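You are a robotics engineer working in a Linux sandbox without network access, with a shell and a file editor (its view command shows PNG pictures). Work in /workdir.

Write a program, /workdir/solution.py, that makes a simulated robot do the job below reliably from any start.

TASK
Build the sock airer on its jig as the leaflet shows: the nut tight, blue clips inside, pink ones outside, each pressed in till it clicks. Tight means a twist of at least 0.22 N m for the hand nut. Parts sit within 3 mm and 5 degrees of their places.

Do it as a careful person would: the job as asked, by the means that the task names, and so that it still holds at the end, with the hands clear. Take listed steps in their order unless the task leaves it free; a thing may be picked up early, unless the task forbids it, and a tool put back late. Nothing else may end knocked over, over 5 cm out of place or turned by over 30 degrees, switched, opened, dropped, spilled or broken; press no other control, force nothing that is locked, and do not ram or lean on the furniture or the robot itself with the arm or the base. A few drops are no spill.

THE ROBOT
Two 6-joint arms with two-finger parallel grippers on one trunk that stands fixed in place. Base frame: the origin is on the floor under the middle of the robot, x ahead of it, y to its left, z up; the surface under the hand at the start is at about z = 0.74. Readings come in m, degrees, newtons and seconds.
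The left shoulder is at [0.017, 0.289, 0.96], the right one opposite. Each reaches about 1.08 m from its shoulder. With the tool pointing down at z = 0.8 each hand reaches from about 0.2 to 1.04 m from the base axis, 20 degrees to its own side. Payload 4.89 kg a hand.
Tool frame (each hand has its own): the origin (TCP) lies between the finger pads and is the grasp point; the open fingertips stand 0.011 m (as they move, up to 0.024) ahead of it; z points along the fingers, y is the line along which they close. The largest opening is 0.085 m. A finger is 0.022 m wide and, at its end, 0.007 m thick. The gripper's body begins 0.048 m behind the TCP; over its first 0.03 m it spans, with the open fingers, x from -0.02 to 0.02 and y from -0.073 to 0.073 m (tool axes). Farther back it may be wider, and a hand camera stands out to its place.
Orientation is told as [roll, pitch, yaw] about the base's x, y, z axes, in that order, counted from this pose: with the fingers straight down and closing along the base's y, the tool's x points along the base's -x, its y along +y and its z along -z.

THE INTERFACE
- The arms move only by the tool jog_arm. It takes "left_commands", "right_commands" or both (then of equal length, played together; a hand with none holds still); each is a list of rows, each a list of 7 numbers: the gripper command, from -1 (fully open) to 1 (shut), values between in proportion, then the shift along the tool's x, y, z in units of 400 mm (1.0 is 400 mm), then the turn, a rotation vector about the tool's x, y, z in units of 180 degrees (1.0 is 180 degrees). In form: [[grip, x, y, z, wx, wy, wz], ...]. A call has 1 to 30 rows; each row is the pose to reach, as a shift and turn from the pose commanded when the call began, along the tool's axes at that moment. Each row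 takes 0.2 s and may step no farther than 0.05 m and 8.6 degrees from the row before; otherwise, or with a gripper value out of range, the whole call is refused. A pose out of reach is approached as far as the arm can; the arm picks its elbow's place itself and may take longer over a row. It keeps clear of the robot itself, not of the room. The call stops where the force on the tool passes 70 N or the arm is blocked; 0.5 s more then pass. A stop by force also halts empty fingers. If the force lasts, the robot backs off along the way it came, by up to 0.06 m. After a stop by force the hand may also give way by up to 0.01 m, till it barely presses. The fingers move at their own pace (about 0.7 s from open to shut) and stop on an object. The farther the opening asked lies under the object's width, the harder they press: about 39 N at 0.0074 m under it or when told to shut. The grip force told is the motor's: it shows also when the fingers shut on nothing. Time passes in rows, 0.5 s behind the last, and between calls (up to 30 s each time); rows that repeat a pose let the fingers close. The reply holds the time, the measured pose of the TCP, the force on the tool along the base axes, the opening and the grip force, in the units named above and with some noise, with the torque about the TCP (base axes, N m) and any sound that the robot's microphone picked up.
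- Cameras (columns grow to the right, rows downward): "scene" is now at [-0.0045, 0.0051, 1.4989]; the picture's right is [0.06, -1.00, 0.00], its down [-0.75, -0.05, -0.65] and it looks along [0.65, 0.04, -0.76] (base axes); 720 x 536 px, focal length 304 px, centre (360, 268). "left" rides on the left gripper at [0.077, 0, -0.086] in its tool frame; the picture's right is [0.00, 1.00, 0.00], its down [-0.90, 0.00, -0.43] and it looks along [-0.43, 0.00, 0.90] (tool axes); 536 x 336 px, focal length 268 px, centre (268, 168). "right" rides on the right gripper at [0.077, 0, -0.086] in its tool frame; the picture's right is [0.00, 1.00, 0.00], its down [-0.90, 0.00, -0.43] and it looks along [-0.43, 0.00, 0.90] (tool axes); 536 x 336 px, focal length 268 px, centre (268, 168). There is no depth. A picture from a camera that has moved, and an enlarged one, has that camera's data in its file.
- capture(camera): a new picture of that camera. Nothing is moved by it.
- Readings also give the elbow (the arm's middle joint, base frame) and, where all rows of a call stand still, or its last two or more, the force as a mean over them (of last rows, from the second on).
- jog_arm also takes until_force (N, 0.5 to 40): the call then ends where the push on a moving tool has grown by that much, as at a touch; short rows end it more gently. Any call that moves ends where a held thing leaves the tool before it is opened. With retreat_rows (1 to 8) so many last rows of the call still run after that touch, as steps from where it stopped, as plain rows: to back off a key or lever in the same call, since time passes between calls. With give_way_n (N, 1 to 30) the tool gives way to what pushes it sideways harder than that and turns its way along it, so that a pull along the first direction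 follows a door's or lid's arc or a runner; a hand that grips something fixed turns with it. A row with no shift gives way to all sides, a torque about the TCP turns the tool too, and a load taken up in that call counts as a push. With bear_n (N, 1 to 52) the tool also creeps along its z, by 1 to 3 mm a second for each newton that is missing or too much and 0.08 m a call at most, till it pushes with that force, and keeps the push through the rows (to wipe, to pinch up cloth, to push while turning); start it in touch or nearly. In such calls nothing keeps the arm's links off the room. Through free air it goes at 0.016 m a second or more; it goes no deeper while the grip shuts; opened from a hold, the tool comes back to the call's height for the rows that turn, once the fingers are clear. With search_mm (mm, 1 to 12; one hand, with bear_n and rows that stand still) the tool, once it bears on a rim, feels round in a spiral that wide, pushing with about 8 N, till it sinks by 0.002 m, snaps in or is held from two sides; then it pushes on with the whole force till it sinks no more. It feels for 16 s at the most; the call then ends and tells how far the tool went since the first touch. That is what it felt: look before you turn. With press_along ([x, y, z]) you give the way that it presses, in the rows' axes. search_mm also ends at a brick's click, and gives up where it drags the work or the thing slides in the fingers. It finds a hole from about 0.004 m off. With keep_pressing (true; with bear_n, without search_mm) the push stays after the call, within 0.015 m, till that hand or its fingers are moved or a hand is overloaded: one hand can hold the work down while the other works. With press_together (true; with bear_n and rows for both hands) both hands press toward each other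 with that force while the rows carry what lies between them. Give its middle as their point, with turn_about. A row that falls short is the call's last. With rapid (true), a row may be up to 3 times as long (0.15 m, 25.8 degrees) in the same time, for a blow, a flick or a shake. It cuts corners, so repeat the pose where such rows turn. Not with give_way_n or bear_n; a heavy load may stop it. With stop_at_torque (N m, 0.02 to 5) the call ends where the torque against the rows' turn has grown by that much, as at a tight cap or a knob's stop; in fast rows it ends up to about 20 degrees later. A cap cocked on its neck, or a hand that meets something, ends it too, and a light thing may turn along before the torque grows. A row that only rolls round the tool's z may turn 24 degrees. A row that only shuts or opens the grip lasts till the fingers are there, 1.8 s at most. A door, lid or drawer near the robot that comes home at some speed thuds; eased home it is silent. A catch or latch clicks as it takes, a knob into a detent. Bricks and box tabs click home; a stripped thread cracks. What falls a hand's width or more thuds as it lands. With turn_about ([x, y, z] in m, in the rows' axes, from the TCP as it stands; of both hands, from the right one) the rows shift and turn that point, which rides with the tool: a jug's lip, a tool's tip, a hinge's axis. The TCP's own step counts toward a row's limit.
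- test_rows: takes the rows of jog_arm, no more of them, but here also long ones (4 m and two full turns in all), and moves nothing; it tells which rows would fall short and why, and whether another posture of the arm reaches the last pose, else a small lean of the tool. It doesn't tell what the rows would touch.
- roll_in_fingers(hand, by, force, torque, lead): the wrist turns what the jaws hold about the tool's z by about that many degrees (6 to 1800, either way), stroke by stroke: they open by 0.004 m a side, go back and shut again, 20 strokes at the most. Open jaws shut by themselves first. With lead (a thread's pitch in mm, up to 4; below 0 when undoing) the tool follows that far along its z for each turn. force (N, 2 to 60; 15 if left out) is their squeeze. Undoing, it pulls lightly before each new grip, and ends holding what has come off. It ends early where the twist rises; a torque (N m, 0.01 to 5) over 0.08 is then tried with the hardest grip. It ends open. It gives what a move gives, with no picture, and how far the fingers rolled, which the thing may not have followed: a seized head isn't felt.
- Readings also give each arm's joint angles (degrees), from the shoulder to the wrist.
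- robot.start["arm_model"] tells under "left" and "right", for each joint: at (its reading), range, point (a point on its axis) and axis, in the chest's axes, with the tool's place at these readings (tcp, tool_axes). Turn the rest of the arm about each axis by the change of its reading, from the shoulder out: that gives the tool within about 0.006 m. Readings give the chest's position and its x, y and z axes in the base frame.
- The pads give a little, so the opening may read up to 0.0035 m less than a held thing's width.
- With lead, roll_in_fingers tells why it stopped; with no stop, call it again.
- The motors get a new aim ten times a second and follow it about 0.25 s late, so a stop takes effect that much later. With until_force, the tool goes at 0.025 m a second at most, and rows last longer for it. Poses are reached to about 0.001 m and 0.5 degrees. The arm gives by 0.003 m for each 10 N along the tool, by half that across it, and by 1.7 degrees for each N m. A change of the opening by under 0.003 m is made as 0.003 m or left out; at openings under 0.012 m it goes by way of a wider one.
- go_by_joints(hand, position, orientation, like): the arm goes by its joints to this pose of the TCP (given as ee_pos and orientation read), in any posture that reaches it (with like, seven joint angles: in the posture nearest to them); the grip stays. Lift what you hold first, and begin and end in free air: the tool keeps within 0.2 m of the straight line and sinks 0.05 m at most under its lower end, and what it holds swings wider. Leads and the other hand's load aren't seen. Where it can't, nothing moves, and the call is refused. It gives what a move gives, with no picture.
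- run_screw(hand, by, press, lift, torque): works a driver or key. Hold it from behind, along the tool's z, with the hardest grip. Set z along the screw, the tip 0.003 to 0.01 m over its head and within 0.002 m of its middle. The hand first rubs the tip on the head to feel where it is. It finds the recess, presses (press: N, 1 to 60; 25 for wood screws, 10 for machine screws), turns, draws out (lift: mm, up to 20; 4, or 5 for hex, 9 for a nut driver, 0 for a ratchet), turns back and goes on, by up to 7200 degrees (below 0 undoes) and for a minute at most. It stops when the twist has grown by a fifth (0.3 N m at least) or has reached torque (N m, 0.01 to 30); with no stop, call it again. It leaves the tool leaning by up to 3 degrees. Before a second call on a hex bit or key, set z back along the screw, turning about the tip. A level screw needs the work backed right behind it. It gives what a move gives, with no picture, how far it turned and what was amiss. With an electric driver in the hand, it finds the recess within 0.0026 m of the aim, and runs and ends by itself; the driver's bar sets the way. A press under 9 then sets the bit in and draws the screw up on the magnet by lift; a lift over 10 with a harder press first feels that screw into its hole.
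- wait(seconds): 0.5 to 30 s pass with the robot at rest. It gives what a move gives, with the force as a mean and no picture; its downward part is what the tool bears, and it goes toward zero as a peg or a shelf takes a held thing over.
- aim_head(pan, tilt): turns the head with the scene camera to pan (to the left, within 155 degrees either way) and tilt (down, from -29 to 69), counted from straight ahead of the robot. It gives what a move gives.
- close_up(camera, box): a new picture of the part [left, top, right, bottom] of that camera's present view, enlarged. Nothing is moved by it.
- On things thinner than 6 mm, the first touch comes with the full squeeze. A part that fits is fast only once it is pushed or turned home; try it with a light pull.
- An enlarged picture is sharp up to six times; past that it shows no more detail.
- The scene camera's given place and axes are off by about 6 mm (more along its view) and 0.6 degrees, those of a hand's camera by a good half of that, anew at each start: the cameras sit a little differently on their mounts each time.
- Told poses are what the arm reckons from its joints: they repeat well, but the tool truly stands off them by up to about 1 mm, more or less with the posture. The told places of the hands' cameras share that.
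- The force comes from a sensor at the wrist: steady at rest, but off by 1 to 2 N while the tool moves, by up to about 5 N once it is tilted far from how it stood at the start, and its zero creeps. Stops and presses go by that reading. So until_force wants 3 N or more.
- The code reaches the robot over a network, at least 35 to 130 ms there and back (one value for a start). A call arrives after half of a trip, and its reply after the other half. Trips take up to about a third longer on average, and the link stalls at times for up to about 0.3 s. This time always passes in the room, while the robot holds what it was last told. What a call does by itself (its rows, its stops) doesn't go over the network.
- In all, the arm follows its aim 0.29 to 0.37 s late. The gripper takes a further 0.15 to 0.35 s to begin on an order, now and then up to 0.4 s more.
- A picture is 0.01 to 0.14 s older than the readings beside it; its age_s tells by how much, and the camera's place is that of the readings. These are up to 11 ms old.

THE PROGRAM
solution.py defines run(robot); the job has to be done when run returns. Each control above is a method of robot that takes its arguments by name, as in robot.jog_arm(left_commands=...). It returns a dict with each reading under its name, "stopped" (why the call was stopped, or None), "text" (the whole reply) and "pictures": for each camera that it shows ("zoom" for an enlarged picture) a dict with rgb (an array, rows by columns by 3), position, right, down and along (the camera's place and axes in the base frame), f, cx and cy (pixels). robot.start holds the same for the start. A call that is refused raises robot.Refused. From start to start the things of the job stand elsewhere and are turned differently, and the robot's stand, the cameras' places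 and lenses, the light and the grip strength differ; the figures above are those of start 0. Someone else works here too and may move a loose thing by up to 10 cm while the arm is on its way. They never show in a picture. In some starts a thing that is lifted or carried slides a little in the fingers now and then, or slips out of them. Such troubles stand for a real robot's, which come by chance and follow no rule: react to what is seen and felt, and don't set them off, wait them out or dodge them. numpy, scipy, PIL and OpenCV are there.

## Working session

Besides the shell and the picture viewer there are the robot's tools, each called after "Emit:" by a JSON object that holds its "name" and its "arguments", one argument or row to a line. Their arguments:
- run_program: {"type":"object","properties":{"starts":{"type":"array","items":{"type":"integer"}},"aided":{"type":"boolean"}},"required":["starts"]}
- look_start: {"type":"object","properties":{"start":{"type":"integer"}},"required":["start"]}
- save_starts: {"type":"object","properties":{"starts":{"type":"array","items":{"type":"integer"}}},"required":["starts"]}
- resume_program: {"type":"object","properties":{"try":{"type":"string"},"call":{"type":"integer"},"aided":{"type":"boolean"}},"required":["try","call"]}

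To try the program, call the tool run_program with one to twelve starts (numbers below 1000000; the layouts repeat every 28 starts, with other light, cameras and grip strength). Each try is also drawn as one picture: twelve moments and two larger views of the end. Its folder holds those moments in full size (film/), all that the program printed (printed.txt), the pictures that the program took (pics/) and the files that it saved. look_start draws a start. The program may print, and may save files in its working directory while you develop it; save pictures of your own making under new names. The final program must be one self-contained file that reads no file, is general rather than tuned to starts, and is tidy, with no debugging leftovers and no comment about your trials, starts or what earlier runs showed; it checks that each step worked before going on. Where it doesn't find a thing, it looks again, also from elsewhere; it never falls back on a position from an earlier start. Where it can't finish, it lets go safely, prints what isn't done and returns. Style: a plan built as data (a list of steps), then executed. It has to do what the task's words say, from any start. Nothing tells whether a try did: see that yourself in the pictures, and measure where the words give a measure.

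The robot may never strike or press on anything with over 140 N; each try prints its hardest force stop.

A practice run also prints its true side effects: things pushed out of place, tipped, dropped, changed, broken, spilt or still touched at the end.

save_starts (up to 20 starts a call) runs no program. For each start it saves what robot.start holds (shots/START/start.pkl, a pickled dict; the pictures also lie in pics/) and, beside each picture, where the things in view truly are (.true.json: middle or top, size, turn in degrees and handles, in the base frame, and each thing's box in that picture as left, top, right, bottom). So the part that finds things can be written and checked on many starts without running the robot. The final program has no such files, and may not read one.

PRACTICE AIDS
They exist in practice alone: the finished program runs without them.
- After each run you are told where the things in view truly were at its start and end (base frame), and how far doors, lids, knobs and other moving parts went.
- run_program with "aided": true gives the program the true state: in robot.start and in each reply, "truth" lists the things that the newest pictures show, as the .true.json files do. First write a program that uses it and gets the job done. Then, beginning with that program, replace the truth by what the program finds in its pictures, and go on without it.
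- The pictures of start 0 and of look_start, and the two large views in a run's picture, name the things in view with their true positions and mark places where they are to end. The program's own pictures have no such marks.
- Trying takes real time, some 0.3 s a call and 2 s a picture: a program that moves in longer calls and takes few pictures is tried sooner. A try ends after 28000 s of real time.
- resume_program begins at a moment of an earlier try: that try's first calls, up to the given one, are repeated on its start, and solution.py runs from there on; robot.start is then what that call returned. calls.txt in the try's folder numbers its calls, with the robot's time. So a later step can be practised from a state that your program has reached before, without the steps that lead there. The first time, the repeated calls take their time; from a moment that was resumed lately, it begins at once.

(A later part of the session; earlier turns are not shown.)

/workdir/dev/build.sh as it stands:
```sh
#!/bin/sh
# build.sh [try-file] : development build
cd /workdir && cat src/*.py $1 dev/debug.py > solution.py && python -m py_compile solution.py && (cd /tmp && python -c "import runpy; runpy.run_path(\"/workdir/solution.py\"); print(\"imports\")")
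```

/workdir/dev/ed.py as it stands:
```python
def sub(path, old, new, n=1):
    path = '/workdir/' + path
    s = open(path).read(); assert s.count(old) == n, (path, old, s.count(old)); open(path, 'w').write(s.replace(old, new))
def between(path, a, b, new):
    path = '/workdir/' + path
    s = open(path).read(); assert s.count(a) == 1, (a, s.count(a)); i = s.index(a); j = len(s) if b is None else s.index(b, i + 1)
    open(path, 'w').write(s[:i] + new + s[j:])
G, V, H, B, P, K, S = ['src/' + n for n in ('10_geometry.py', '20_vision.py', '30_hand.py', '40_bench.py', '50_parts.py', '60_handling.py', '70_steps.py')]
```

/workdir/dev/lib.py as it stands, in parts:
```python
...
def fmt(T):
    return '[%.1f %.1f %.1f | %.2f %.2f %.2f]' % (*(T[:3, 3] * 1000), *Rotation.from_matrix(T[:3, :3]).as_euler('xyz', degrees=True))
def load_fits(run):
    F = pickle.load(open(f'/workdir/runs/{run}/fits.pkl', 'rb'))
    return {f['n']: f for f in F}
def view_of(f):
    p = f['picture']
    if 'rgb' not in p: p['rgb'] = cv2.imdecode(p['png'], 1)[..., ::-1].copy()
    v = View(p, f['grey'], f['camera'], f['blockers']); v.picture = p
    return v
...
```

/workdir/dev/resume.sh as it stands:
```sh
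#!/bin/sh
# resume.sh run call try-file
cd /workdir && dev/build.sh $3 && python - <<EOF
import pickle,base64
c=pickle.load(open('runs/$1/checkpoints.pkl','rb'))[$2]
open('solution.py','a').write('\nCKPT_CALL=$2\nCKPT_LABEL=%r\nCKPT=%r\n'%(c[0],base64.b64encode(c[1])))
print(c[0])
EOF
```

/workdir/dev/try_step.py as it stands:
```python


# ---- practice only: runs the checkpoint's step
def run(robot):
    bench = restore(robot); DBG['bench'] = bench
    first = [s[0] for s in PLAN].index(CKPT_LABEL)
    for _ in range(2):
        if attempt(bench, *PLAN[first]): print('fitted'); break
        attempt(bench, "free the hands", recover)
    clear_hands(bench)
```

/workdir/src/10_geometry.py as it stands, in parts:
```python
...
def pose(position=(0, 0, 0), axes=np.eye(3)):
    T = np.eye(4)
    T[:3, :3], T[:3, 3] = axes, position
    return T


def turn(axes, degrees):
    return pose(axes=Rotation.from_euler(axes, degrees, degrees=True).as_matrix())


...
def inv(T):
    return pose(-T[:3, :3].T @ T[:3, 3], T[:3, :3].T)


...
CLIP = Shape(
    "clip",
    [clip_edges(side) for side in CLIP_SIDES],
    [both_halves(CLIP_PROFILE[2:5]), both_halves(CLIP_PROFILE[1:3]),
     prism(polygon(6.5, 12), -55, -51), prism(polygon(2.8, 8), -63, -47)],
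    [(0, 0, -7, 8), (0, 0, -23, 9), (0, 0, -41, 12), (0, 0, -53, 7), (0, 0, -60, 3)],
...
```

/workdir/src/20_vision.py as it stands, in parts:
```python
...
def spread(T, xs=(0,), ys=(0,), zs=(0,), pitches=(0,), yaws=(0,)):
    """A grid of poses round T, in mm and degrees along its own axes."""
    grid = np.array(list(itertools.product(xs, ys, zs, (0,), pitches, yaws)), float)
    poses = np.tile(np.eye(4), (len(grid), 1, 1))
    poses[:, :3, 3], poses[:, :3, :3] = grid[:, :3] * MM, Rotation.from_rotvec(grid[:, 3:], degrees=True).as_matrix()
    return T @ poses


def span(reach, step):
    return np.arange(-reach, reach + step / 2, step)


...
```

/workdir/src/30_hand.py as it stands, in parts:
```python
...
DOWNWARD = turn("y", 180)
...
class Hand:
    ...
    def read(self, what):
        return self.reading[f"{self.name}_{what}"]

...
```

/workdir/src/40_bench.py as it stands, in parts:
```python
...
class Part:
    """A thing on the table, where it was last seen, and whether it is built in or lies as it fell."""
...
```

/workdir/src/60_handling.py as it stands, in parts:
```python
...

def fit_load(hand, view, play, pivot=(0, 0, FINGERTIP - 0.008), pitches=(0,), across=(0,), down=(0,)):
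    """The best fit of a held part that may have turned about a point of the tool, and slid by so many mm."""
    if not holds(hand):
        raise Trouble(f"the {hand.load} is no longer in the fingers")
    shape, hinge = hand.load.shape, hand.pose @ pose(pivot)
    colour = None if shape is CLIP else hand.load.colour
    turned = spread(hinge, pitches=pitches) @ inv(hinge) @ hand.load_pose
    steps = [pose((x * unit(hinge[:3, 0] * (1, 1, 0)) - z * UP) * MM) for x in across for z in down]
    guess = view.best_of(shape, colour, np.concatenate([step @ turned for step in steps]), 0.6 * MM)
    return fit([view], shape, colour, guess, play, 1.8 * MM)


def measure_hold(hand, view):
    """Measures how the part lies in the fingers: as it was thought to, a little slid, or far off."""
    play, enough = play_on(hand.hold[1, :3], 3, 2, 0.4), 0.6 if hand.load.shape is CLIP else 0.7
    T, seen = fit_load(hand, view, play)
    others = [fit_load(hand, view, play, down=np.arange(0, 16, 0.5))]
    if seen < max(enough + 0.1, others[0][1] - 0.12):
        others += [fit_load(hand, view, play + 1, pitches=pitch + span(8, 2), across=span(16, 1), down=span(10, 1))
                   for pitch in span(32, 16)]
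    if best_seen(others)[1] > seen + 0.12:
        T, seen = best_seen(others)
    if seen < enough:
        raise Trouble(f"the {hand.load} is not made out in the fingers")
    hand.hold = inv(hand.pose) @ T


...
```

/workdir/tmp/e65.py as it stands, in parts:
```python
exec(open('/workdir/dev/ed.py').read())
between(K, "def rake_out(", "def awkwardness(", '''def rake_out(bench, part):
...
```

```bash
cd /workdir && cat > tmp/e66.py <<'E'
exec(open('/workdir/dev/ed.py').read())
sub(K, "pitches=(0,), across=(0,), down=(0,)):", "pitches=(0,), across=(0,), down=(0,), yaws=(0,)):")
sub(K, "spread(hinge, pitches=pitches) @", "spread(hinge, pitches=pitches, yaws=yaws) @")
sub(K, "as it was thought to, a little slid, or far off.", "as it was thought to, a little slid, far off, or askew.")
sub(K, '''                   for pitch in span(32, 16)]
''', '''                   for pitch in span(32, 16)]
        others += [fit_load(hand, view, play + 1, down=span(6, 1), yaws=yaw + span(1.5, 0.5)) for yaw in span(9, 3)]
''')
E
python tmp/e66.py; cat > tmp/f4.py <<'E'
exec(open('/workdir/dev/lib.py').read())
F=load_fits('064_start161')
for n,p,o in ((28,[0.487, -0.1335, 0.965],[-0.7, -84.0, -51.7]),(41,[0.4877, -0.1342, 0.971],[-49.8, -89.7, -2.5]),(48,[0.6407, 0.28, 0.8001],[-0.2, 0.0, -0.1])):
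    f=F[n]; v=view_of(f)
    class H:
        width=0.02; load=Part(CLIP,'pink',f['T']); pose=pose(p)@turn('xyz',o)@DOWNWARD
        @property
        def load_pose(s): return s.pose@s.hold
    h=H(); h.hold=inv(h.pose)@f['T']; print(fmt(h.hold@DOWNWARD))
    _f=fit_load
    def fit_load(*a,**k):
        r=_f(*a,**k); print('%.2f'%r[1],end=' '); return r
    measure_hold(h,v); print(fmt(h.hold@DOWNWARD)); fit_load=_f
E
python tmp/f4.py; awk 'length>120' src/*.py
```

```text
[-46.1 0.0 16.1 | 84.00 0.00 90.00]
0.41 0.48 0.58 0.58 0.62 0.50 0.60 0.92 0.95 0.78 0.55 0.54 0.51 0.54 [-44.1 4.9 17.4 | 86.28 -1.17 84.04]
[-40.2 0.0 20.1 | -90.00 -0.00 -90.00]
0.53 0.52 0.62 0.54 0.56 0.62 0.54 0.46 0.50 0.56 0.56 0.58 0.91 0.86 [-39.6 -5.1 21.5 | -90.77 0.08 -83.86]
[-40.2 0.0 20.1 | -90.00 0.00 -90.00]
0.32 0.31 0.45 0.28 0.29 0.48 0.52 0.39 0.31 0.31 0.35 0.85 0.82 0.91 [-38.9 -5.3 20.5 | -90.19 3.10 -83.72]
```

```bash
cd /workdir && dev/resume.sh 064_start161 696 dev/try_step.py
```

```text
imports
fit pink clip 6
```

Emit:
{"name": "resume_program", "arguments": {
  "try": "064_start161",
  "call": 696
}}

```text
start 161: the program ran to its end; ended at 1929 s after 43 calls; force stops 0; side effects: sa pink5 is still touched; picture: runs/065_start161/film.png
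truly, at the start (base frame, m): airer arm middle [0.959, 0.124, 0.747], turned -45.0 degrees; airer arm middle [0.642, 0.331, 0.747], turned -42.0 degrees; airer arm middle [0.748, 0.535, 0.747], turned 102.0 degrees; airer arm middle [0.593, 0.518, 0.747], turned -32.0 degrees; airer arm middle [0.714, 0.432, 0.747], turned 12.0 degrees; airer arm middle [0.81, 0.382, 0.747], turned 88.0 degrees; sock clip middle [0.905, -0.231, 0.778], turned 7.0 degrees; sock clip middle [0.853, -0.237, 0.778], turned 7.0 degrees; sock clip middle [0.796, -0.198, 0.778], turned 7.0 degrees; sock clip middle [0.899, -0.186, 0.778], turned 7.0 degrees; sock clip middle [0.785, -0.107, 0.778], turned 7.0 degrees; sock clip middle [0.79, -0.152, 0.778], turned 7.0 degrees; sock clip middle [0.837, -0.1, 0.778], turned 7.0 degrees; sock clip middle [0.848, -0.192, 0.778], turned 7.0 degrees; sock clip middle [0.894, -0.14, 0.778], turned 7.0 degrees; sock clip middle [0.842, -0.146, 0.778], turned 7.0 degrees
truly, at the end (base frame, m): airer arm middle [0.727, -0.031, 0.825], turned -88.0 degrees; airer arm middle [0.796, 0.011, 0.825], turned -28.0 degrees; airer arm middle [0.655, 0.008, 0.825], turned -149.0 degrees; airer arm middle [0.654, 0.089, 0.825], turned 152.0 degrees; airer arm middle [0.724, 0.131, 0.825], turned 91.0 degrees; airer arm middle [0.794, 0.092, 0.825], turned 32.0 degrees; sock clip middle [0.658, 0.01, 0.854], turned 31.0 degrees; sock clip middle [0.657, 0.087, 0.854], turned -28.0 degrees; sock clip middle [0.791, 0.091, 0.854], turned 32.0 degrees; sock clip middle [0.724, 0.128, 0.854], turned 91.0 degrees; sock clip middle [0.727, -0.028, 0.854], turned 92.0 degrees; sock clip middle [0.794, 0.012, 0.854], turned -28.0 degrees; sock clip middle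 [0.841, -0.014, 0.854], turned -28.0 degrees; sock clip middle [0.611, -0.018, 0.854], turned 31.0 degrees; sock clip middle [0.609, 0.113, 0.854], turned -28.0 degrees; sock clip middle [0.723, 0.182, 0.854], turned 91.0 degrees
CRASH TypeError('can only concatenate str (not "NoneType") to str')
```

```bash
cd /workdir && grep -v "TAKE_STOCK" runs/065_start161/log.txt | cut -c1-190 | tail -75
```

```text
    t1875.7 r 2  [0.5695, -0.1444, 0.8757] [-7.0, 34.1, 77.8] F [1.1, 0.1, 1.6] w 0.0241 0.0 
    t1879.5 r 15  [0.5638, -0.2554, 0.8049] [-1.1, -0.5, 163.6] F [0.2, -0.2, 0.9] w 0.0241 0.2 
  fit 7 clip pink [526.4 -242.8 745.8 | 168.80 -84.39 174.84] seen 1.00 of 114 f 929
    settle x0 [0.5638, -0.2554, 0.8049] [-1.1, -0.5, 163.6] key err [ 0.11 -0.52  0.32] ang 0.11
    t1882.8 r 12 {'until_force': 5} [0.5632, -0.255, 0.7707] [-1.1, -0.5, 163.6] F [0.4, -0.5, 1.5] w 0.0241 0.1 
    t1884.5 r 2  [0.5632, -0.255, 0.7707] [-1.1, -0.5, 163.6] F [0.2, -0.7, 1.6] w 0.0119 45.1 
    t1886.0 r 4 {'until_force': 15} [0.5633, -0.2547, 0.7858] [-1.1, -0.5, 163.6] F [0.2, -0.9, 0.8] w 0.0119 45.0 
PICK -> [-38.6 0.0 25.3 | 180.00 -84.00 0.00] key [24.07 -0.   18.68]
HAND_OVER 
    t1891.2 r 22  [0.4877, 0.1339, 0.9688] [177.8, -84.0, -125.5] F [0.1, -0.3, 0.4] w 0.0119 44.8 
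  fit 8 clip None [499.7 148.8 1007.5 | -0.04 -0.35 -127.70] seen 0.84 of 41 f 780
  fit 9 clip None [499.7 148.8 1007.5 | -0.04 -0.35 -127.70] seen 0.84 of 41 f 780
MEASURE_HOLD -> [-36.5 -0.3 23.1 | 179.91 -83.66 -0.09] key [26.11 -0.48 16.12]
MEASURE_HOLD -> None
    t1893.8 l 2  [0.36, 0.5988, 1.0816] [0.3, 0.0, 0.0] F [-1.1, 1.4, 0.0] w 0.0244 0.1 
    t1897.8 l 16  [0.5006, 0.1484, 1.0457] [0.0, 0.5, 52.2] F [-1.0, 1.4, 0.0] w 0.0244 0.1 
  fit 10 clip pink [501.0 150.7 1007.5 | -0.03 -0.35 -129.26] seen 1.00 of 152 f 1075
    settle x2 [0.5012, 0.1504, 1.0451] [0.3, 0.2, 50.8] key err [ 0.08 -0.14  0.1 ] ang 0.31
    t1902.9 l 12 {'until_force': 5} [0.5015, 0.1503, 1.0114] [0.3, 0.3, 50.8] F [-1.0, 1.5, 0.4] w 0.0244 0.1 
    t1904.6 l 2  [0.5013, 0.1505, 1.0113] [0.4, 0.3, 50.8] F [-2.3, 2.4, 0.2] w 0.0119 45.1 
    t1906.2 r 2  [0.4881, 0.1335, 0.9688] [177.8, -84.1, -125.7] F [0.2, -0.3, 0.3] w 0.0235 0.0 
    t1908.5 r 8  [0.4515, 0.0863, 0.9627] [177.8, -84.1, -125.7] F [0.1, 0.0, 0.4] w 0.0235 0.1 
PICK -> [0.0 0.0 3.8 | 0.00 -0.00 180.00] key [ 0.02  0.   66.8 ]
HAND_OVER -> cost 5 left pink clip at [499.7 148.8 1007.5 | -0.04 -0.35 -127.70] tool [499.8 148.8 1011.0 | 0.04 0.35 52.30] hold [-0.0 0.0 3.5 | 0.00 -0.00 180.00] rolls 69 120 spare 0.295 
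LOOKOUT -> [0. 0. 0.]
    t1913.6 r 21  [0.4069, -0.2572, 1.0215] [-0.1, -0.3, 4.9] F [0.3, -0.2, 1.0] w 0.0235 0.1 
    t1916.4 r 10  [0.3605, -0.5998, 1.0806] [-0.1, -0.1, 0.1] F [0.3, -0.5, 0.8] w 0.0235 0.1 
    t1920.3 l 15  [0.7297, -0.0823, 0.9224] [-0.2, 0.0, 92.1] F [-1.0, 1.7, 0.4] w 0.0119 45.5 
  fit 11 arm green [726.8 -31.7 829.7 | -0.00 0.00 -88.38] seen 1.00 of 47 f 681
GAUGE_CLIP [0.0 0.0 3.8 | 0.00 -0.00 180.00] key [ 0.02  0.   66.8 ]
    t1922.0 l 4  [0.67, -0.044, 0.9192] [-0.2, 0.0, 91.6] F [-0.8, 1.2, -0.1] w 0.0119 44.8 
    t1927.5 l 30 {'until_force': 4} [0.6697, -0.0446, 0.8826] [-0.2, 0.0, 91.6] F [-0.6, 1.3, 1.0] w 0.0119 45.5 stopped in row 25 (left hand): touch
    t1929.3 l 5  [0.6693, -0.0445, 0.916] [-0.1, 0.0, 91.6] F [-0.9, 1.5, -0.4] w 0.0119 44.6 
  fit 12 clip None [669.4 -45.7 914.1 | 0.08 -0.00 -88.41] seen 1.00 of 84 f 635
  fit 13 clip None [669.4 -48.0 913.9 | 0.07 3.28 -88.41] seen 0.95 of 86 f 635
  fit 14 clip None [669.3 -41.6 913.8 | 0.08 -5.55 -88.42] seen 0.81 of 80 f 635
  fit 15 clip None [669.5 -50.3 911.6 | 0.11 7.69 -88.37] seen 0.85 of 92 f 635
  fit 16 clip None [668.9 -30.5 910.2 | 0.11 -21.96 -88.43] seen 0.69 of 72 f 635
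  fit 17 clip None [669.1 -44.0 909.5 | -0.02 26.71 -88.39] seen 0.59 of 71 f 635
  fit 18 clip None [668.8 -25.5 906.5 | 0.12 -30.19 -88.45] seen 0.69 of 70 f 635
Traceback (most recent call last):
  File "solution.py", line 2228, in run
    _run(robot)
    ~~~~^^^^^^^
  File "solution.py", line 2076, in run
    if attempt(bench, *PLAN[first]): print('fitted'); break
       ~~~~~~~^^^^^^^^^^^^^^^^^^^^^
  File "solution.py", line 2044, in attempt
    action(bench, *arguments)
    ~~~~~~^^^^^^^^^^^^^^^^^^^
  File "solution.py", line 2220, in g
    checkpoint(b, name); return action(b, *a)
                                ~~~~~~^^^^^^^
  File "solution.py", line 1956, in fit_clip
    engage(bench, hand, arm, seat @ way, CLIP_STUD, 5 * MM)
    ~~~~~~^^^^^^^^^^^^^^^^^^^^^^^^^^^^^^^^^^^^^^^^^^^^^^^^^
  File "solution.py", line 2141, in g
    r = f(*a, **k)
  File "solution.py", line 1610, in engage
    line_up(bench, hand, base, seat, brink + 5 * MM, in_doubt=hand.load.fallen or count > 1)
    ~~~~~~~^^^^^^^^^^^^^^^^^^^^^^^^^^^^^^^^^^^^^^^^^^^^^^^^^^^^^^^^^^^^^^^^^^^^^^^^^^^^^^^^^
  File "solution.py", line 2141, in g
    r = f(*a, **k)
  File "solution.py", line 1596, in line_up
    gauge_clip(bench, hand, base.pose @ seat)
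    ~~~~~~~~~~^^^^^^^^^^^^^^^^^^^^^^^^^^^^^^^
  File "solution.py", line 2142, in g
    if after: log(name.upper(), '->', after(r, *a, **k))
                                      ~~~~~^^^^^^^^^^^^
  File "solution.py", line 2245, in <lambda>
    _wrap('gauge_clip', before=lambda b, h, g: _hold_txt(h), after=lambda r, b, h, g: _hold_txt(h) + ' ' + _held_truth(h))
                                                                                      ~~~~~~~~~~~~~~~~~~~^~~~~~~~~~~~~~~~
TypeError: can only concatenate str (not "NoneType") to str

REAL 109 s, cpu 20 s
```

```bash
cd /workdir && grep -v "TAKE_STOCK\|^    t" runs/065_start161/log.txt | cut -c1-190 | head -24; grep -ln "_held_truth(h))" dev/*.py; sed -i "s/' ' + _held_truth(h))/' ' + str(_held_truth(h)))/" dev/*.py
```

```text
CHECKPOINT 697 fit pink clip 6
  fit 1 board wood [845.0 -167.4 754.7 | 0.00 -0.00 5.76] seen 1.00 of 74 f 268
EXAMINE pink [ 565.68 -256.33  747.7 ]
CARVE -> 434
MAKE_OUT clip 434 [553.0 -251.0 751.0 | 82.31 5.18 163.02] -> [526.2 -242.8 745.8 | 168.66 -84.39 174.85] seen 0.91
  fit 2 clip pink [526.2 -242.8 745.8 | 168.66 -84.39 174.85] seen 0.91 of 136 f 456
  fit 3 clip pink [526.2 -242.8 745.8 | 168.66 -84.39 174.85] seen 0.91 of 152 f 483
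  fit 4 clip pink [526.2 -242.8 745.8 | 168.66 -84.39 174.85] seen 0.91 of 133 f 482
  fit 5 clip pink [526.2 -242.8 745.8 | 168.66 -84.39 174.85] seen 0.91 of 117 f 434
  fit 6 clip pink [526.2 -242.8 745.8 | 168.66 -84.39 174.85] seen 0.91 of 136 f 460
CHOOSE_GRASP -> cost 52 right pink clip at [526.2 -242.8 745.8 | 168.66 -84.39 174.85] tool [563.7 -254.4 770.6 | -1.10 -0.50 163.57] hold [-39.0 0.0 25.1 | 180.00 -84.00 0.00] rolls 161 -2 
  fit 7 clip pink [526.4 -242.8 745.8 | 168.80 -84.39 174.84] seen 1.00 of 114 f 929
    settle x0 [0.5638, -0.2554, 0.8049] [-1.1, -0.5, 163.6] key err [ 0.11 -0.52  0.32] ang 0.11
PICK -> [-38.6 0.0 25.3 | 180.00 -84.00 0.00] key [24.07 -0.   18.68]
HAND_OVER 
  fit 8 clip None [499.7 148.8 1007.5 | -0.04 -0.35 -127.70] seen 0.84 of 41 f 780
  fit 9 clip None [499.7 148.8 1007.5 | -0.04 -0.35 -127.70] seen 0.84 of 41 f 780
MEASURE_HOLD -> [-36.5 -0.3 23.1 | 179.91 -83.66 -0.09] key [26.11 -0.48 16.12]
MEASURE_HOLD -> None
  fit 10 clip pink [501.0 150.7 1007.5 | -0.03 -0.35 -129.26] seen 1.00 of 152 f 1075
    settle x2 [0.5012, 0.1504, 1.0451] [0.3, 0.2, 50.8] key err [ 0.08 -0.14  0.1 ] ang 0.31
PICK -> [0.0 0.0 3.8 | 0.00 -0.00 180.00] key [ 0.02  0.   66.8 ]
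HAND_OVER -> cost 5 left pink clip at [499.7 148.8 1007.5 | -0.04 -0.35 -127.70] tool [499.8 148.8 1011.0 | 0.04 0.35 52.30] hold [-0.0 0.0 3.5 | 0.00 -0.00 180.00] rolls 69 120 spare 0.295 
LOOKOUT -> [0. 0. 0.]
dev/debug.py
```

```bash
cd /workdir && cat dev/drop.py | cut -c1-200; echo ------; cat dev/drop_rim.py | cut -c1-200; cat dev/build.sh
```

```text
# ---- practice only: let go of some parts on the way
_follow = Hand.follow
_DROP = dict(n=0)
def _follow2(self, path):
    if 'rng' not in _DROP:
        _DROP['rng'] = rng = np.random.default_rng(int(abs(np.sum(self.robot.start['pictures']['scene']['position'])) * 1e5) + DROP_SEED)
        _DROP['at'] = set(rng.choice(13, DROP_COUNT, replace=False).tolist())
    if self.load and self.load.shape is CLIP and len(path) > 9 and DBG['bench'].grasp.final:
        _DROP['n'] += 1
        if _DROP['n'] - 1 in _DROP['at']:
            k = int(_DROP['rng'].integers(3, len(path) - 3))
            self.play(path[:k]); self.opening = 0.025; self.play(path[k:k + 3]); self.grip(0)
            raise Trouble('practice drop')
    _follow(self, path)
Hand.follow = _follow2
DROP_SEED, DROP_COUNT = 2, 2
------


# ---- practice only: let go of some clips beside the jig's rim
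_fetch = fetch
_DROP = dict(n=0)
def fetch(bench, shape, colour, goal):
    hand, way = _fetch(bench, shape, colour, goal)
    if 'rng' not in _DROP:
        _DROP['rng'] = rng = np.random.default_rng(int(abs(np.sum(hand.robot.start['pictures']['scene']['position'])) * 1e5) + 1)
        _DROP['at'] = {int(rng.integers(0, 6)), int(rng.integers(7, 10)), int(rng.integers(11, 14))}
    if shape is CLIP:
        _DROP['n'] += 1
        if _DROP['n'] - 1 in _DROP['at']:
            toward = bearing((bench.loose(BOARD, 'wood')[0].pose - bench.jig.pose)[:3, 3])
            for _ in range(30):
                c = round_jig(bench, _DROP['rng'].uniform(.16, .175), toward + _DROP['rng'].normal(0, 60))
                T = pose((*c[:2], goal[2, 3] + 0.02), (goal @ way)[:3, :3]) @ inv(hand.hold)
                if hand.reaches(T, .006) and bench.room(hand, [T]) > .006:
                    bench.go(hand, T); hand.grip(0.03); hand.pause(); hand.grip(0)
                    raise Trouble('practice drop')
    return hand, way
#!/bin/sh
# build.sh [try-file] : development build
cd /workdir && cat src/*.py $1 dev/debug.py > solution.py && python -m py_compile solution.py && (cd /tmp && python -c "import runpy; runpy.run_path(\"/workdir/solution.py\"); print(\"imports\")")
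```

```bash
cd /workdir && dev/build.sh dev/drop_rim.py
```

```text
imports
```

Emit:
{"name": "run_program", "arguments": {
  "starts": [220,221,222,223,224,225,226,227,228,229],
  "aided": true
}}

```text
start 220: the program ran to its end; ended at 2141 s after 821 calls; force stops 0; side effects: none; picture: runs/066_start220/film.png
truly, at the start (base frame, m): airer arm middle [0.457, 0.162, 0.747], turned -69.0 degrees; airer arm middle [0.712, 0.244, 0.747], turned -43.0 degrees; airer arm middle [0.478, 0.308, 0.747], turned 14.0 degrees; airer arm middle [0.667, 0.354, 0.747], turned -30.0 degrees; airer arm middle [0.625, 0.486, 0.747], turned -138.0 degrees; airer arm middle [0.743, 0.485, 0.747], turned 112.0 degrees; sock clip middle [0.858, -0.205, 0.778], turned 27.0 degrees; sock clip middle [0.812, -0.229, 0.778], turned 27.0 degrees; sock clip middle [0.744, -0.212, 0.778], turned 27.0 degrees; sock clip middle [0.837, -0.164, 0.778], turned 27.0 degrees; sock clip middle [0.702, -0.13, 0.778], turned 27.0 degrees; sock clip middle [0.723, -0.171, 0.778], turned 27.0 degrees; sock clip middle [0.749, -0.106, 0.778], turned 27.0 degrees; sock clip middle [0.791, -0.188, 0.778], turned 27.0 degrees; sock clip middle [0.816, -0.123, 0.778], turned 27.0 degrees; sock clip middle [0.77, -0.147, 0.778], turned 27.0 degrees
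truly, at the end (base frame, m): airer arm middle [0.676, 0.131, 0.825], turned 90.0 degrees; airer arm middle [0.746, 0.09, 0.825], turned 31.0 degrees; airer arm middle [0.605, 0.09, 0.825], turned 150.0 degrees; airer arm middle [0.605, 0.01, 0.825], turned -149.0 degrees; airer arm middle [0.675, -0.031, 0.825], turned -89.0 degrees; airer arm middle [0.745, 0.009, 0.825], turned -30.0 degrees; sock clip middle [0.675, -0.028, 0.854], turned 91.0 degrees; sock clip middle [0.742, 0.011, 0.854], turned -29.0 degrees; sock clip middle [0.608, 0.089, 0.854], turned -29.0 degrees; sock clip middle [0.608, 0.011, 0.854], turned 30.0 degrees; sock clip middle [0.743, 0.089, 0.854], turned 31.0 degrees; sock clip middle [0.676, 0.128, 0.854], turned 90.0 degrees; sock clip middle [0.789, -0.016, 0.854], turned 150.0 degrees; sock clip middle [0.561, 0.116, 0.854], turned -30.0 degrees; sock clip middle [0.79, 0.116, 0.854], turned 31.0 degrees; sock clip middle [0.676, 0.182, 0.854], turned 90.0 degrees
fit arm 5: stopped in row 16 (left hand): the held thing left the tool; the commanded pose is now the measured one
fit blue clip 5: practice drop
fit pink clip 1: practice drop
fit pink clip 5: practice drop
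fit pink clip 6: stopped in row 5 (right hand): the held thing left the tool; the commanded pose is now the measured one
The airer is built.

start 221: the program ran to its end; ended at 4970 s after 1653 calls; force stops 0; side effects: none; picture: runs/066_start221/film.png
truly, at the start (base frame, m): airer arm middle [0.553, 0.184, 0.747], turned -89.0 degrees; airer arm middle [0.719, 0.24, 0.747], turned -57.0 degrees; airer arm middle [0.483, 0.281, 0.747], turned -4.0 degrees; airer arm middle [0.632, 0.325, 0.747], turned -2.0 degrees; airer arm middle [0.599, 0.399, 0.747], turned 172.0 degrees; airer arm middle [0.674, 0.496, 0.747], turned -167.0 degrees; sock clip middle [0.632, -0.348, 0.778], turned -11.0 degrees; sock clip middle [0.581, -0.338, 0.778], turned -11.0 degrees; sock clip middle [0.539, -0.283, 0.778], turned -11.0 degrees; sock clip middle [0.641, -0.303, 0.778], turned -11.0 degrees; sock clip middle [0.557, -0.192, 0.778], turned -11.0 degrees; sock clip middle [0.548, -0.238, 0.778], turned -11.0 degrees; sock clip middle [0.608, -0.203, 0.778], turned -11.0 degrees; sock clip middle [0.59, -0.293, 0.778], turned -11.0 degrees; sock clip middle [0.65, -0.258, 0.778], turned -11.0 degrees; sock clip middle [0.599, -0.248, 0.778], turned -11.0 degrees
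truly, at the end (base frame, m): airer arm middle [0.695, 0.042, 0.825], turned 32.0 degrees; airer arm middle [0.626, -0.081, 0.825], turned -89.0 degrees; airer arm middle [0.555, 0.04, 0.825], turned 152.0 degrees; airer arm middle [0.623, 0.081, 0.825], turned 92.0 degrees; airer arm middle [0.556, -0.042, 0.825], turned -148.0 degrees; airer arm middle [0.696, -0.04, 0.825], turned -29.0 degrees; sock clip middle [0.626, -0.078, 0.854], turned 91.0 degrees; sock clip middle [0.559, -0.04, 0.854], turned 32.0 degrees; sock clip middle [0.624, 0.078, 0.854], turned 93.0 degrees; sock clip middle [0.557, 0.038, 0.854], turned -28.0 degrees; sock clip middle [0.693, 0.04, 0.854], turned 32.0 degrees; sock clip middle [0.694, -0.038, 0.854], turned -29.0 degrees; sock clip middle [0.621, 0.132, 0.854], turned 92.0 degrees; sock clip middle [0.59, -0.293, 0.778], turned -11.0 degrees; sock clip middle [0.614, -0.138, 0.746], turned -5.0 degrees; sock clip middle [0.51, 0.064, 0.854], turned -28.0 degrees
fit blue clip 2: practice drop
fit blue clip 6: no hand can take the blue clip to its place
fit blue clip 6: no hand can take the blue clip to its place
fit blue clip 6: no hand can take the blue clip to its place
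fit blue clip 6: no hand can take the blue clip to its place
fit blue clip 6: no hand can take the blue clip to its place
fit pink clip 2: practice drop
fit pink clip 4: practice drop
fit pink clip 4: the right hand has no free way
fit pink clip 4: the left hand has no free way
fit pink clip 4: the left hand has no free way
fit pink clip 4: the left hand has no free way
fit pink clip 4: the left hand has no free way
fit pink clip 4: the left hand has no free way
fit pink clip 4: the left hand has no free way
Not done: fit pink clip 4, fit pink clip 5, fit pink clip 6, straighten the arms, check the clips

start 222: the program ran to its end; ended at 1595 s after 667 calls; force stops 0; side effects: none; picture: runs/066_start222/film.png
truly, at the start (base frame, m): airer arm middle [0.437, 0.254, 0.747], turned 81.0 degrees; airer arm middle [0.684, 0.181, 0.747], turned 158.0 degrees; airer arm middle [0.873, 0.004, 0.747], turned -25.0 degrees; airer arm middle [0.797, 0.281, 0.747], turned 64.0 degrees; airer arm middle [0.543, 0.091, 0.747], turned -8.0 degrees; airer arm middle [0.606, 0.388, 0.747], turned -53.0 degrees; sock clip middle [0.6, -0.403, 0.778], turned -26.0 degrees; sock clip middle [0.554, -0.381, 0.778], turned -26.0 degrees; sock clip middle [0.527, -0.317, 0.778], turned -26.0 degrees; sock clip middle [0.62, -0.362, 0.778], turned -26.0 degrees; sock clip middle [0.566, -0.234, 0.778], turned -26.0 degrees; sock clip middle [0.547, -0.275, 0.778], turned -26.0 degrees; sock clip middle [0.613, -0.257, 0.778], turned -26.0 degrees; sock clip middle [0.574, -0.339, 0.778], turned -26.0 degrees; sock clip middle [0.64, -0.32, 0.778], turned -26.0 degrees; sock clip middle [0.593, -0.298, 0.778], turned -26.0 degrees
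truly, at the end (base frame, m): airer arm middle [0.604, -0.09, 0.825], turned -150.0 degrees; airer arm middle [0.605, -0.009, 0.825], turned 150.0 degrees; airer arm middle [0.745, -0.01, 0.825], turned 30.0 degrees; airer arm middle [0.674, -0.131, 0.825], turned -90.0 degrees; airer arm middle [0.676, 0.031, 0.825], turned 90.0 degrees; airer arm middle [0.744, -0.091, 0.825], turned -30.0 degrees; sock clip middle [0.674, -0.128, 0.854], turned -90.0 degrees; sock clip middle [0.607, -0.088, 0.854], turned 30.0 degrees; sock clip middle [0.742, -0.09, 0.854], turned 149.0 degrees; sock clip middle [0.607, -0.011, 0.854], turned -30.0 degrees; sock clip middle [0.743, -0.011, 0.854], turned 30.0 degrees; sock clip middle [0.676, 0.028, 0.854], turned -89.0 degrees; sock clip middle [0.675, 0.082, 0.854], turned -89.0 degrees; sock clip middle [0.674, -0.182, 0.854], turned -90.0 degrees; sock clip middle [0.56, -0.115, 0.854], turned 30.0 degrees; sock clip middle [0.56, 0.016, 0.854], turned -30.0 degrees
fit blue clip 3: practice drop
fit pink clip 1: practice drop
fit pink clip 5: practice drop
The airer is built.

start 223: the program ran to its end; ended at 2142 s after 1035 calls; force stops 0; side effects: none; picture: runs/066_start223/film.png
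truly, at the start (base frame, m): airer arm middle [0.493, 0.054, 0.747], turned -107.0 degrees; airer arm middle [0.652, 0.128, 0.747], turned -86.0 degrees; airer arm middle [0.727, 0.226, 0.747], turned 178.0 degrees; airer arm middle [0.498, 0.424, 0.747], turned 56.0 degrees; airer arm middle [0.55, 0.304, 0.747], turned 161.0 degrees; sock clip middle [0.756, -0.475, 0.778], turned -6.0 degrees; sock clip middle [0.705, -0.469, 0.778], turned -6.0 degrees; sock clip middle [0.658, -0.418, 0.778], turned -6.0 degrees; sock clip middle [0.761, -0.429, 0.778], turned -6.0 degrees; sock clip middle [0.667, -0.327, 0.778], turned -6.0 degrees; sock clip middle [0.663, -0.372, 0.778], turned -6.0 degrees; sock clip middle [0.719, -0.332, 0.778], turned -6.0 degrees; sock clip middle [0.709, -0.423, 0.778], turned -6.0 degrees; sock clip middle [0.766, -0.383, 0.778], turned -6.0 degrees; sock clip middle [0.714, -0.378, 0.778], turned -6.0 degrees; sock clip middle [0.653, -0.464, 0.778], turned -6.0 degrees
truly, at the end (base frame, m): airer arm middle [0.675, -0.181, 0.825], turned -90.0 degrees; airer arm middle [0.746, -0.06, 0.825], turned 30.0 degrees; airer arm middle [0.745, -0.141, 0.825], turned -30.0 degrees; airer arm middle [0.605, -0.059, 0.825], turned 150.0 degrees; airer arm middle [0.605, -0.14, 0.825], turned -150.0 degrees; airer arm middle [0.676, -0.019, 0.825], turned 90.0 degrees; sock clip middle [0.675, -0.178, 0.854], turned 90.0 degrees; sock clip middle [0.608, -0.139, 0.854], turned 31.0 degrees; sock clip middle [0.676, -0.022, 0.854], turned 91.0 degrees; sock clip middle [0.608, -0.061, 0.854], turned -29.0 degrees; sock clip middle [0.743, -0.14, 0.854], turned -30.0 degrees; sock clip middle [0.744, -0.062, 0.854], turned 30.0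 degrees; sock clip middle [0.79, -0.035, 0.854], turned -150.0 degrees; sock clip middle [0.675, -0.232, 0.854], turned -90.0 degrees; sock clip middle [0.561, -0.034, 0.854], turned -30.0 degrees; sock clip middle [0.675, 0.032, 0.854], turned 91.0 degrees
fit blue clip 1: practice drop
fit pink clip 2: practice drop
fit pink clip 2: the pink clip stops 7 mm over its seat
fit pink clip 5: practice drop
The airer is built.

start 224: the program ran to its end; ended at 2061 s after 884 calls; force stops 0; side effects: none; picture: runs/066_start224/film.png
truly, at the start (base frame, m): airer arm middle [0.532, 0.097, 0.747], turned 12.0 degrees; airer arm middle [0.534, 0.321, 0.747], turned 52.0 degrees; airer arm middle [0.792, 0.173, 0.747], turned 30.0 degrees; airer arm middle [0.595, 0.425, 0.747], turned 19.0 degrees; airer arm middle [0.734, 0.381, 0.747], turned -66.0 degrees; airer arm middle [0.865, 0.343, 0.747], turned -91.0 degrees; sock clip middle [0.754, -0.408, 0.778], turned -11.0 degrees; sock clip middle [0.703, -0.398, 0.778], turned -11.0 degrees; sock clip middle [0.66, -0.343, 0.778], turned -11.0 degrees; sock clip middle [0.762, -0.363, 0.778], turned -11.0 degrees; sock clip middle [0.678, -0.253, 0.778], turned -11.0 degrees; sock clip middle [0.669, -0.298, 0.778], turned -11.0 degrees; sock clip middle [0.729, -0.263, 0.778], turned -11.0 degrees; sock clip middle [0.711, -0.353, 0.778], turned -11.0 degrees; sock clip middle [0.771, -0.318, 0.778], turned -11.0 degrees; sock clip middle [0.72, -0.308, 0.778], turned -11.0 degrees
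truly, at the end (base frame, m): airer arm middle [0.796, -0.01, 0.825], turned 30.0 degrees; airer arm middle [0.656, -0.009, 0.825], turned 149.0 degrees; airer arm middle [0.795, -0.091, 0.825], turned -30.0 degrees; airer arm middle [0.725, -0.131, 0.825], turned -90.0 degrees; airer arm middle [0.654, -0.09, 0.825], turned -150.0 degrees; airer arm middle [0.726, 0.031, 0.825], turned 90.0 degrees; sock clip middle [0.725, -0.128, 0.854], turned 90.0 degrees; sock clip middle [0.657, -0.089, 0.854], turned 30.0 degrees; sock clip middle [0.726, 0.028, 0.854], turned 89.0 degrees; sock clip middle [0.658, -0.01, 0.854], turned -31.0 degrees; sock clip middle [0.792, -0.09, 0.854], turned -30.0 degrees; sock clip middle [0.793, -0.012, 0.854], turned 30.0 degrees; sock clip middle [0.725, -0.182, 0.854], turned -90.0 degrees; sock clip middle [0.612, 0.017, 0.854], turned 149.0 degrees; sock clip middle [0.84, 0.015, 0.854], turned 30.0 degrees; sock clip middle [0.726, 0.082, 0.854], turned 90.0 degrees
fit blue clip 3: practice drop
fit pink clip 2: practice drop
fit pink clip 4: practice drop
fit pink clip 6: the fingers did not get the pink clip
fit pink clip 6: the fingers did not get the pink clip
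The airer is built.

start 225: the program ran to its end; ended at 2376 s after 946 calls; force stops 0; side effects: none; picture: runs/066_start225/film.png
truly, at the start (base frame, m): airer arm middle [0.713, 0.253, 0.747], turned -177.0 degrees; airer arm middle [0.62, 0.573, 0.747], turned 51.0 degrees; airer arm middle [0.655, 0.446, 0.747], turned 171.0 degrees; airer arm middle [0.741, 0.387, 0.747], turned -4.0 degrees; airer arm middle [0.519, 0.311, 0.747], turned 78.0 degrees; airer arm middle [0.775, 0.496, 0.747], turned -74.0 degrees; sock clip middle [0.838, -0.237, 0.778], turned 19.0 degrees; sock clip middle [0.789, -0.254, 0.778], turned 19.0 degrees; sock clip middle [0.725, -0.228, 0.778], turned 19.0 degrees; sock clip middle [0.823, -0.194, 0.778], turned 19.0 degrees; sock clip middle [0.695, -0.141, 0.778], turned 19.0 degrees; sock clip middle [0.71, -0.185, 0.778], turned 19.0 degrees; sock clip middle [0.744, -0.124, 0.778], turned 19.0 degrees; sock clip middle [0.774, -0.211, 0.778], turned 19.0 degrees; sock clip middle [0.808, -0.15, 0.778], turned 19.0 degrees; sock clip middle [0.759, -0.168, 0.778], turned 19.0 degrees
truly, at the end (base frame, m): airer arm middle [0.795, 0.008, 0.825], turned -30.0 degrees; airer arm middle [0.725, -0.031, 0.825], turned -89.0 degrees; airer arm middle [0.655, 0.091, 0.825], turned 150.0 degrees; airer arm middle [0.795, 0.089, 0.825], turned 29.0 degrees; airer arm middle [0.726, 0.131, 0.825], turned 89.0 degrees; airer arm middle [0.654, 0.01, 0.825], turned -150.0 degrees; sock clip middle [0.792, 0.01, 0.854], turned 150.0 degrees; sock clip middle [0.725, -0.028, 0.854], turned 91.0 degrees; sock clip middle [0.658, 0.089, 0.854], turned -30.0 degrees; sock clip middle [0.657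, 0.011, 0.854], turned 31.0 degrees; sock clip middle [0.792, 0.088, 0.854], turned 30.0 degrees; sock clip middle [0.726, 0.128, 0.854], turned 90.0 degrees; sock clip middle [0.61, -0.016, 0.854], turned -150.0 degrees; sock clip middle [0.726, 0.182, 0.854], turned 90.0 degrees; sock clip middle [0.839, -0.018, 0.854], turned 149.0 degrees; sock clip middle [0.839, 0.114, 0.854], turned 30.0 degrees
fit blue clip 6: practice drop
fit pink clip 1: practice drop
fit pink clip 4: practice drop
fit pink clip 6: no hand can take the pink clip to its place
The airer is built.

start 226: the program ran to its end; ended at 1660 s after 712 calls; force stops 0; side effects: none; picture: runs/066_start226/film.png
truly, at the start (base frame, m): airer arm middle [0.782, 0.242, 0.747], turned -33.0 degrees; airer arm middle [0.818, 0.489, 0.747], turned 16.0 degrees; airer arm middle [0.644, 0.389, 0.747], turned -83.0 degrees; airer arm middle [0.785, 0.346, 0.747], turned -25.0 degrees; airer arm middle [0.762, 0.438, 0.747], turned 2.0 degrees; airer arm middle [0.578, 0.133, 0.747], turned -119.0 degrees; sock clip middle [0.956, -0.239, 0.778], turned 17.0 degrees; sock clip middle [0.906, -0.254, 0.778], turned 17.0 degrees; sock clip middle [0.843, -0.225, 0.778], turned 17.0 degrees; sock clip middle [0.943, -0.195, 0.778], turned 17.0 degrees; sock clip middle [0.817, -0.137, 0.778], turned 17.0 degrees; sock clip middle [0.83, -0.181, 0.778], turned 17.0 degrees; sock clip middle [0.866, -0.122, 0.778], turned 17.0 degrees; sock clip middle [0.893, -0.21, 0.778], turned 17.0 degrees; sock clip middle [0.93, -0.151, 0.778], turned 17.0 degrees; sock clip middle [0.88, -0.166, 0.778], turned 17.0 degrees
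truly, at the end (base frame, m): airer arm middle [0.775, -0.031, 0.825], turned -90.0 degrees; airer arm middle [0.705, 0.009, 0.825], turned -150.0 degrees; airer arm middle [0.775, 0.131, 0.825], turned 91.0 degrees; airer arm middle [0.846, 0.09, 0.825], turned 30.0 degrees; airer arm middle [0.705, 0.091, 0.825], turned 150.0 degrees; airer arm middle [0.845, 0.009, 0.825], turned -30.0 degrees; sock clip middle [0.775, -0.028, 0.854], turned 90.0 degrees; sock clip middle [0.707, 0.011, 0.854], turned 31.0 degrees; sock clip middle [0.842, 0.01, 0.854], turned -30.0 degrees; sock clip middle [0.708, 0.089, 0.854], turned 150.0 degrees; sock clip middle [0.843, 0.088, 0.854], turned 30.0 degrees; sock clip middle [0.775, 0.128, 0.854], turned 91.0 degrees; sock clip middle [0.889, -0.016, 0.854], turned -30.0 degrees; sock clip middle [0.661, -0.016, 0.854], turned 31.0 degrees; sock clip middle [0.775, -0.082, 0.854], turned 90.0 degrees; sock clip middle [0.661, 0.116, 0.854], turned -30.0 degrees
fit blue clip 4: practice drop
fit pink clip 2: practice drop
fit pink clip 4: stopped in row 8 (right hand): the held thing left the tool; the commanded pose is now the measured one
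fit pink clip 4: practice drop
The airer is built.

start 227: the program ran to its end; ended at 1735 s after 778 calls; force stops 0; side effects: none; picture: runs/066_start227/film.png
truly, at the start (base frame, m): airer arm middle [0.696, 0.263, 0.747], turned 21.0 degrees; airer arm middle [0.597, 0.408, 0.747], turned -10.0 degrees; airer arm middle [0.475, 0.15, 0.747], turned -14.0 degrees; airer arm middle [0.638, 0.553, 0.747], turned -165.0 degrees; airer arm middle [0.754, 0.425, 0.747], turned 52.0 degrees; airer arm middle [0.57, 0.478, 0.747], turned -172.0 degrees; sock clip middle [0.828, -0.273, 0.778], turned -34.0 degrees; sock clip middle [0.785, -0.244, 0.778], turned -34.0 degrees; sock clip middle [0.768, -0.176, 0.778], turned -34.0 degrees; sock clip middle [0.854, -0.235, 0.778], turned -34.0 degrees; sock clip middle [0.82, -0.1, 0.778], turned -34.0 degrees; sock clip middle [0.794, -0.138, 0.778], turned -34.0 degrees; sock clip middle [0.862, -0.13, 0.778], turned -34.0 degrees; sock clip middle [0.811, -0.206, 0.778], turned -34.0 degrees; sock clip middle [0.879, -0.197, 0.778], turned -34.0 degrees; sock clip middle [0.837, -0.168, 0.778], turned -34.0 degrees
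truly, at the end (base frame, m): airer arm middle [0.745, 0.008, 0.825], turned -31.0 degrees; airer arm middle [0.676, 0.131, 0.825], turned 90.0 degrees; airer arm middle [0.746, 0.09, 0.825], turned 29.0 degrees; airer arm middle [0.675, -0.031, 0.825], turned -90.0 degrees; airer arm middle [0.605, 0.01, 0.825], turned -150.0 degrees; airer arm middle [0.605, 0.09, 0.825], turned 150.0 degrees; sock clip middle [0.675, -0.028, 0.854], turned -90.0 degrees; sock clip middle [0.608, 0.089, 0.854], turned -29.0 degrees; sock clip middle [0.676, 0.128, 0.854], turned -90.0 degrees; sock clip middle [0.607, 0.012, 0.854], turned -149.0 degrees; sock clip middle [0.742, 0.01, 0.854], turned -31.0 degrees; sock clip middle [0.744, 0.088, 0.854], turned 30.0 degrees; sock clip middle [0.789, -0.018, 0.854], turned -31.0 degrees; sock clip middle [0.561, 0.116, 0.854], turned -29.0 degrees; sock clip middle [0.56, -0.015, 0.854], turned 30.0 degrees; sock clip middle [0.791, 0.115, 0.854], turned 30.0 degrees
fit arm 2: stopped in row 5 (left hand): the held thing left the tool; the commanded pose is now the measured one
fit arm 6: stopped in row 13 (left hand): the held thing left the tool; the commanded pose is now the measured one
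fit blue clip 5: stopped in row 9 (right hand): the held thing left the tool; the commanded pose is now the measured one
fit blue clip 5: practice drop
fit blue clip 6: practice drop
fit pink clip 3: practice drop
The airer is built.

start 228: the program ran to its end; ended at 2343 s after 934 calls; force stops 0; side effects: none; picture: runs/066_start228/film.png
truly, at the start (base frame, m): airer arm middle [0.537, 0.1, 0.747], turned 4.0 degrees; airer arm middle [0.677, 0.156, 0.747], turned 14.0 degrees; airer arm middle [0.596, 0.277, 0.747], turned -1.0 degrees; airer arm middle [0.71, 0.227, 0.747], turned 13.0 degrees; airer arm middle [0.45, 0.029, 0.747], turned -23.0 degrees; airer arm middle [0.712, 0.368, 0.747], turned -51.0 degrees; sock clip middle [0.788, -0.36, 0.778], turned 34.0 degrees; sock clip middle [0.746, -0.389, 0.778], turned 34.0 degrees; sock clip middle [0.677, -0.381, 0.778], turned 34.0 degrees; sock clip middle [0.762, -0.322, 0.778], turned 34.0 degrees; sock clip middle [0.625, -0.305, 0.778], turned 34.0 degrees; sock clip middle [0.651, -0.343, 0.778], turned 34.0 degrees; sock clip middle [0.668, -0.276, 0.778], turned 34.0 degrees; sock clip middle [0.72, -0.351, 0.778], turned 34.0 degrees; sock clip middle [0.736, -0.284, 0.778], turned 34.0 degrees; sock clip middle [0.694, -0.313, 0.778], turned 34.0 degrees
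truly, at the end (base frame, m): airer arm middle [0.696, -0.14, 0.825], turned -30.0 degrees; airer arm middle [0.696, -0.059, 0.825], turned 30.0 degrees; airer arm middle [0.555, -0.059, 0.825], turned 150.0 degrees; airer arm middle [0.556, -0.14, 0.825], turned -150.0 degrees; airer arm middle [0.626, -0.018, 0.825], turned 90.0 degrees; airer arm middle [0.625, -0.181, 0.825], turned -90.0 degrees; sock clip middle [0.625, -0.178, 0.854], turned 90.0 degrees; sock clip middle [0.558, -0.138, 0.854], turned -150.0 degrees; sock clip middle [0.558, -0.061, 0.854], turned 150.0 degrees; sock clip middle [0.694, -0.061, 0.854], turned 30.0 degrees; sock clip middle [0.693, -0.139, 0.854], turned -29.0 degrees; sock clip middle [0.626, -0.021, 0.854], turned 90.0 degrees; sock clip middle [0.625, -0.232, 0.854], turned 90.0 degrees; sock clip middle [0.626, 0.033, 0.854], turned 90.0 degrees; sock clip middle [0.74, -0.166, 0.854], turned -30.0 degrees; sock clip middle [0.741, -0.034, 0.854], turned 30.0 degrees
fit blue clip 5: practice drop
fit blue clip 5: the right hand has no free way
fit blue clip 5: the right hand has no free way
fit pink clip 2: practice drop
fit pink clip 5: practice drop
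fit pink clip 6: no hand can take the pink clip to its place
The airer is built.

start 229: the program ran to its end; ended at 2821 s after 1387 calls; force stops 0; side effects: none; picture: runs/066_start229/film.png
truly, at the start (base frame, m): airer arm middle [0.829, 0.167, 0.747], turned -4.0 degrees; airer arm middle [0.847, 0.314, 0.747], turned -80.0 degrees; airer arm middle [0.779, 0.274, 0.747], turned -87.0 degrees; airer arm middle [0.587, 0.338, 0.747], turned 18.0 degrees; airer arm middle [0.651, 0.202, 0.747], turned -144.0 degrees; airer arm middle [0.688, 0.443, 0.747], turned -67.0 degrees; sock clip middle [0.694, -0.308, 0.778], turned -37.0 degrees; sock clip middle [0.653, -0.277, 0.778], turned -37.0 degrees; sock clip middle [0.638, -0.209, 0.778], turned -37.0 degrees; sock clip middle [0.722, -0.271, 0.778], turned -37.0 degrees; sock clip middle [0.693, -0.135, 0.778], turned -37.0 degrees; sock clip middle [0.666, -0.172, 0.778], turned -37.0 degrees; sock clip middle [0.735, -0.166, 0.778], turned -37.0 degrees; sock clip middle [0.68, -0.24, 0.778], turned -37.0 degrees; sock clip middle [0.749, -0.234, 0.778], turned -37.0 degrees; sock clip middle [0.708, -0.203, 0.778], turned -37.0 degrees
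truly, at the end (base frame, m): airer arm middle [0.775, -0.081, 0.825], turned -90.0 degrees; airer arm middle [0.775, 0.081, 0.825], turned 90.0 degrees; airer arm middle [0.845, 0.041, 0.825], turned 30.0 degrees; airer arm middle [0.705, 0.04, 0.825], turned 150.0 degrees; airer arm middle [0.845, -0.04, 0.825], turned -30.0 degrees; airer arm middle [0.705, -0.041, 0.825], turned -150.0 degrees; sock clip middle [0.708, 0.039, 0.854], turned -30.0 degrees; sock clip middle [0.775, 0.078, 0.854], turned -90.0 degrees; sock clip middle [0.842, 0.039, 0.854], turned 31.0 degrees; sock clip middle [0.775, -0.078, 0.854], turned 89.0 degrees; sock clip middle [0.708, -0.039, 0.854], turned 29.0 degrees; sock clip middle [0.843, -0.039, 0.854], turned -30.0 degrees; sock clip middle [0.775, -0.132, 0.854], turned -90.0 degrees; sock clip middle [0.661, 0.066, 0.854], turned -30.0 degrees; sock clip middle [0.661, -0.066, 0.854], turned 31.0 degrees; sock clip middle [0.775, 0.132, 0.854], turned -90.0 degrees
fit blue clip 3: practice drop
fit blue clip 6: stopped in row 20 (right hand): the held thing left the tool; the commanded pose is now the measured one
fit pink clip 2: practice drop
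fit pink clip 6: the pink clip stops 8 mm over its seat
fit pink clip 6: practice drop
fit pink clip 6: the fingers did not get the pink clip
The airer is built.
```

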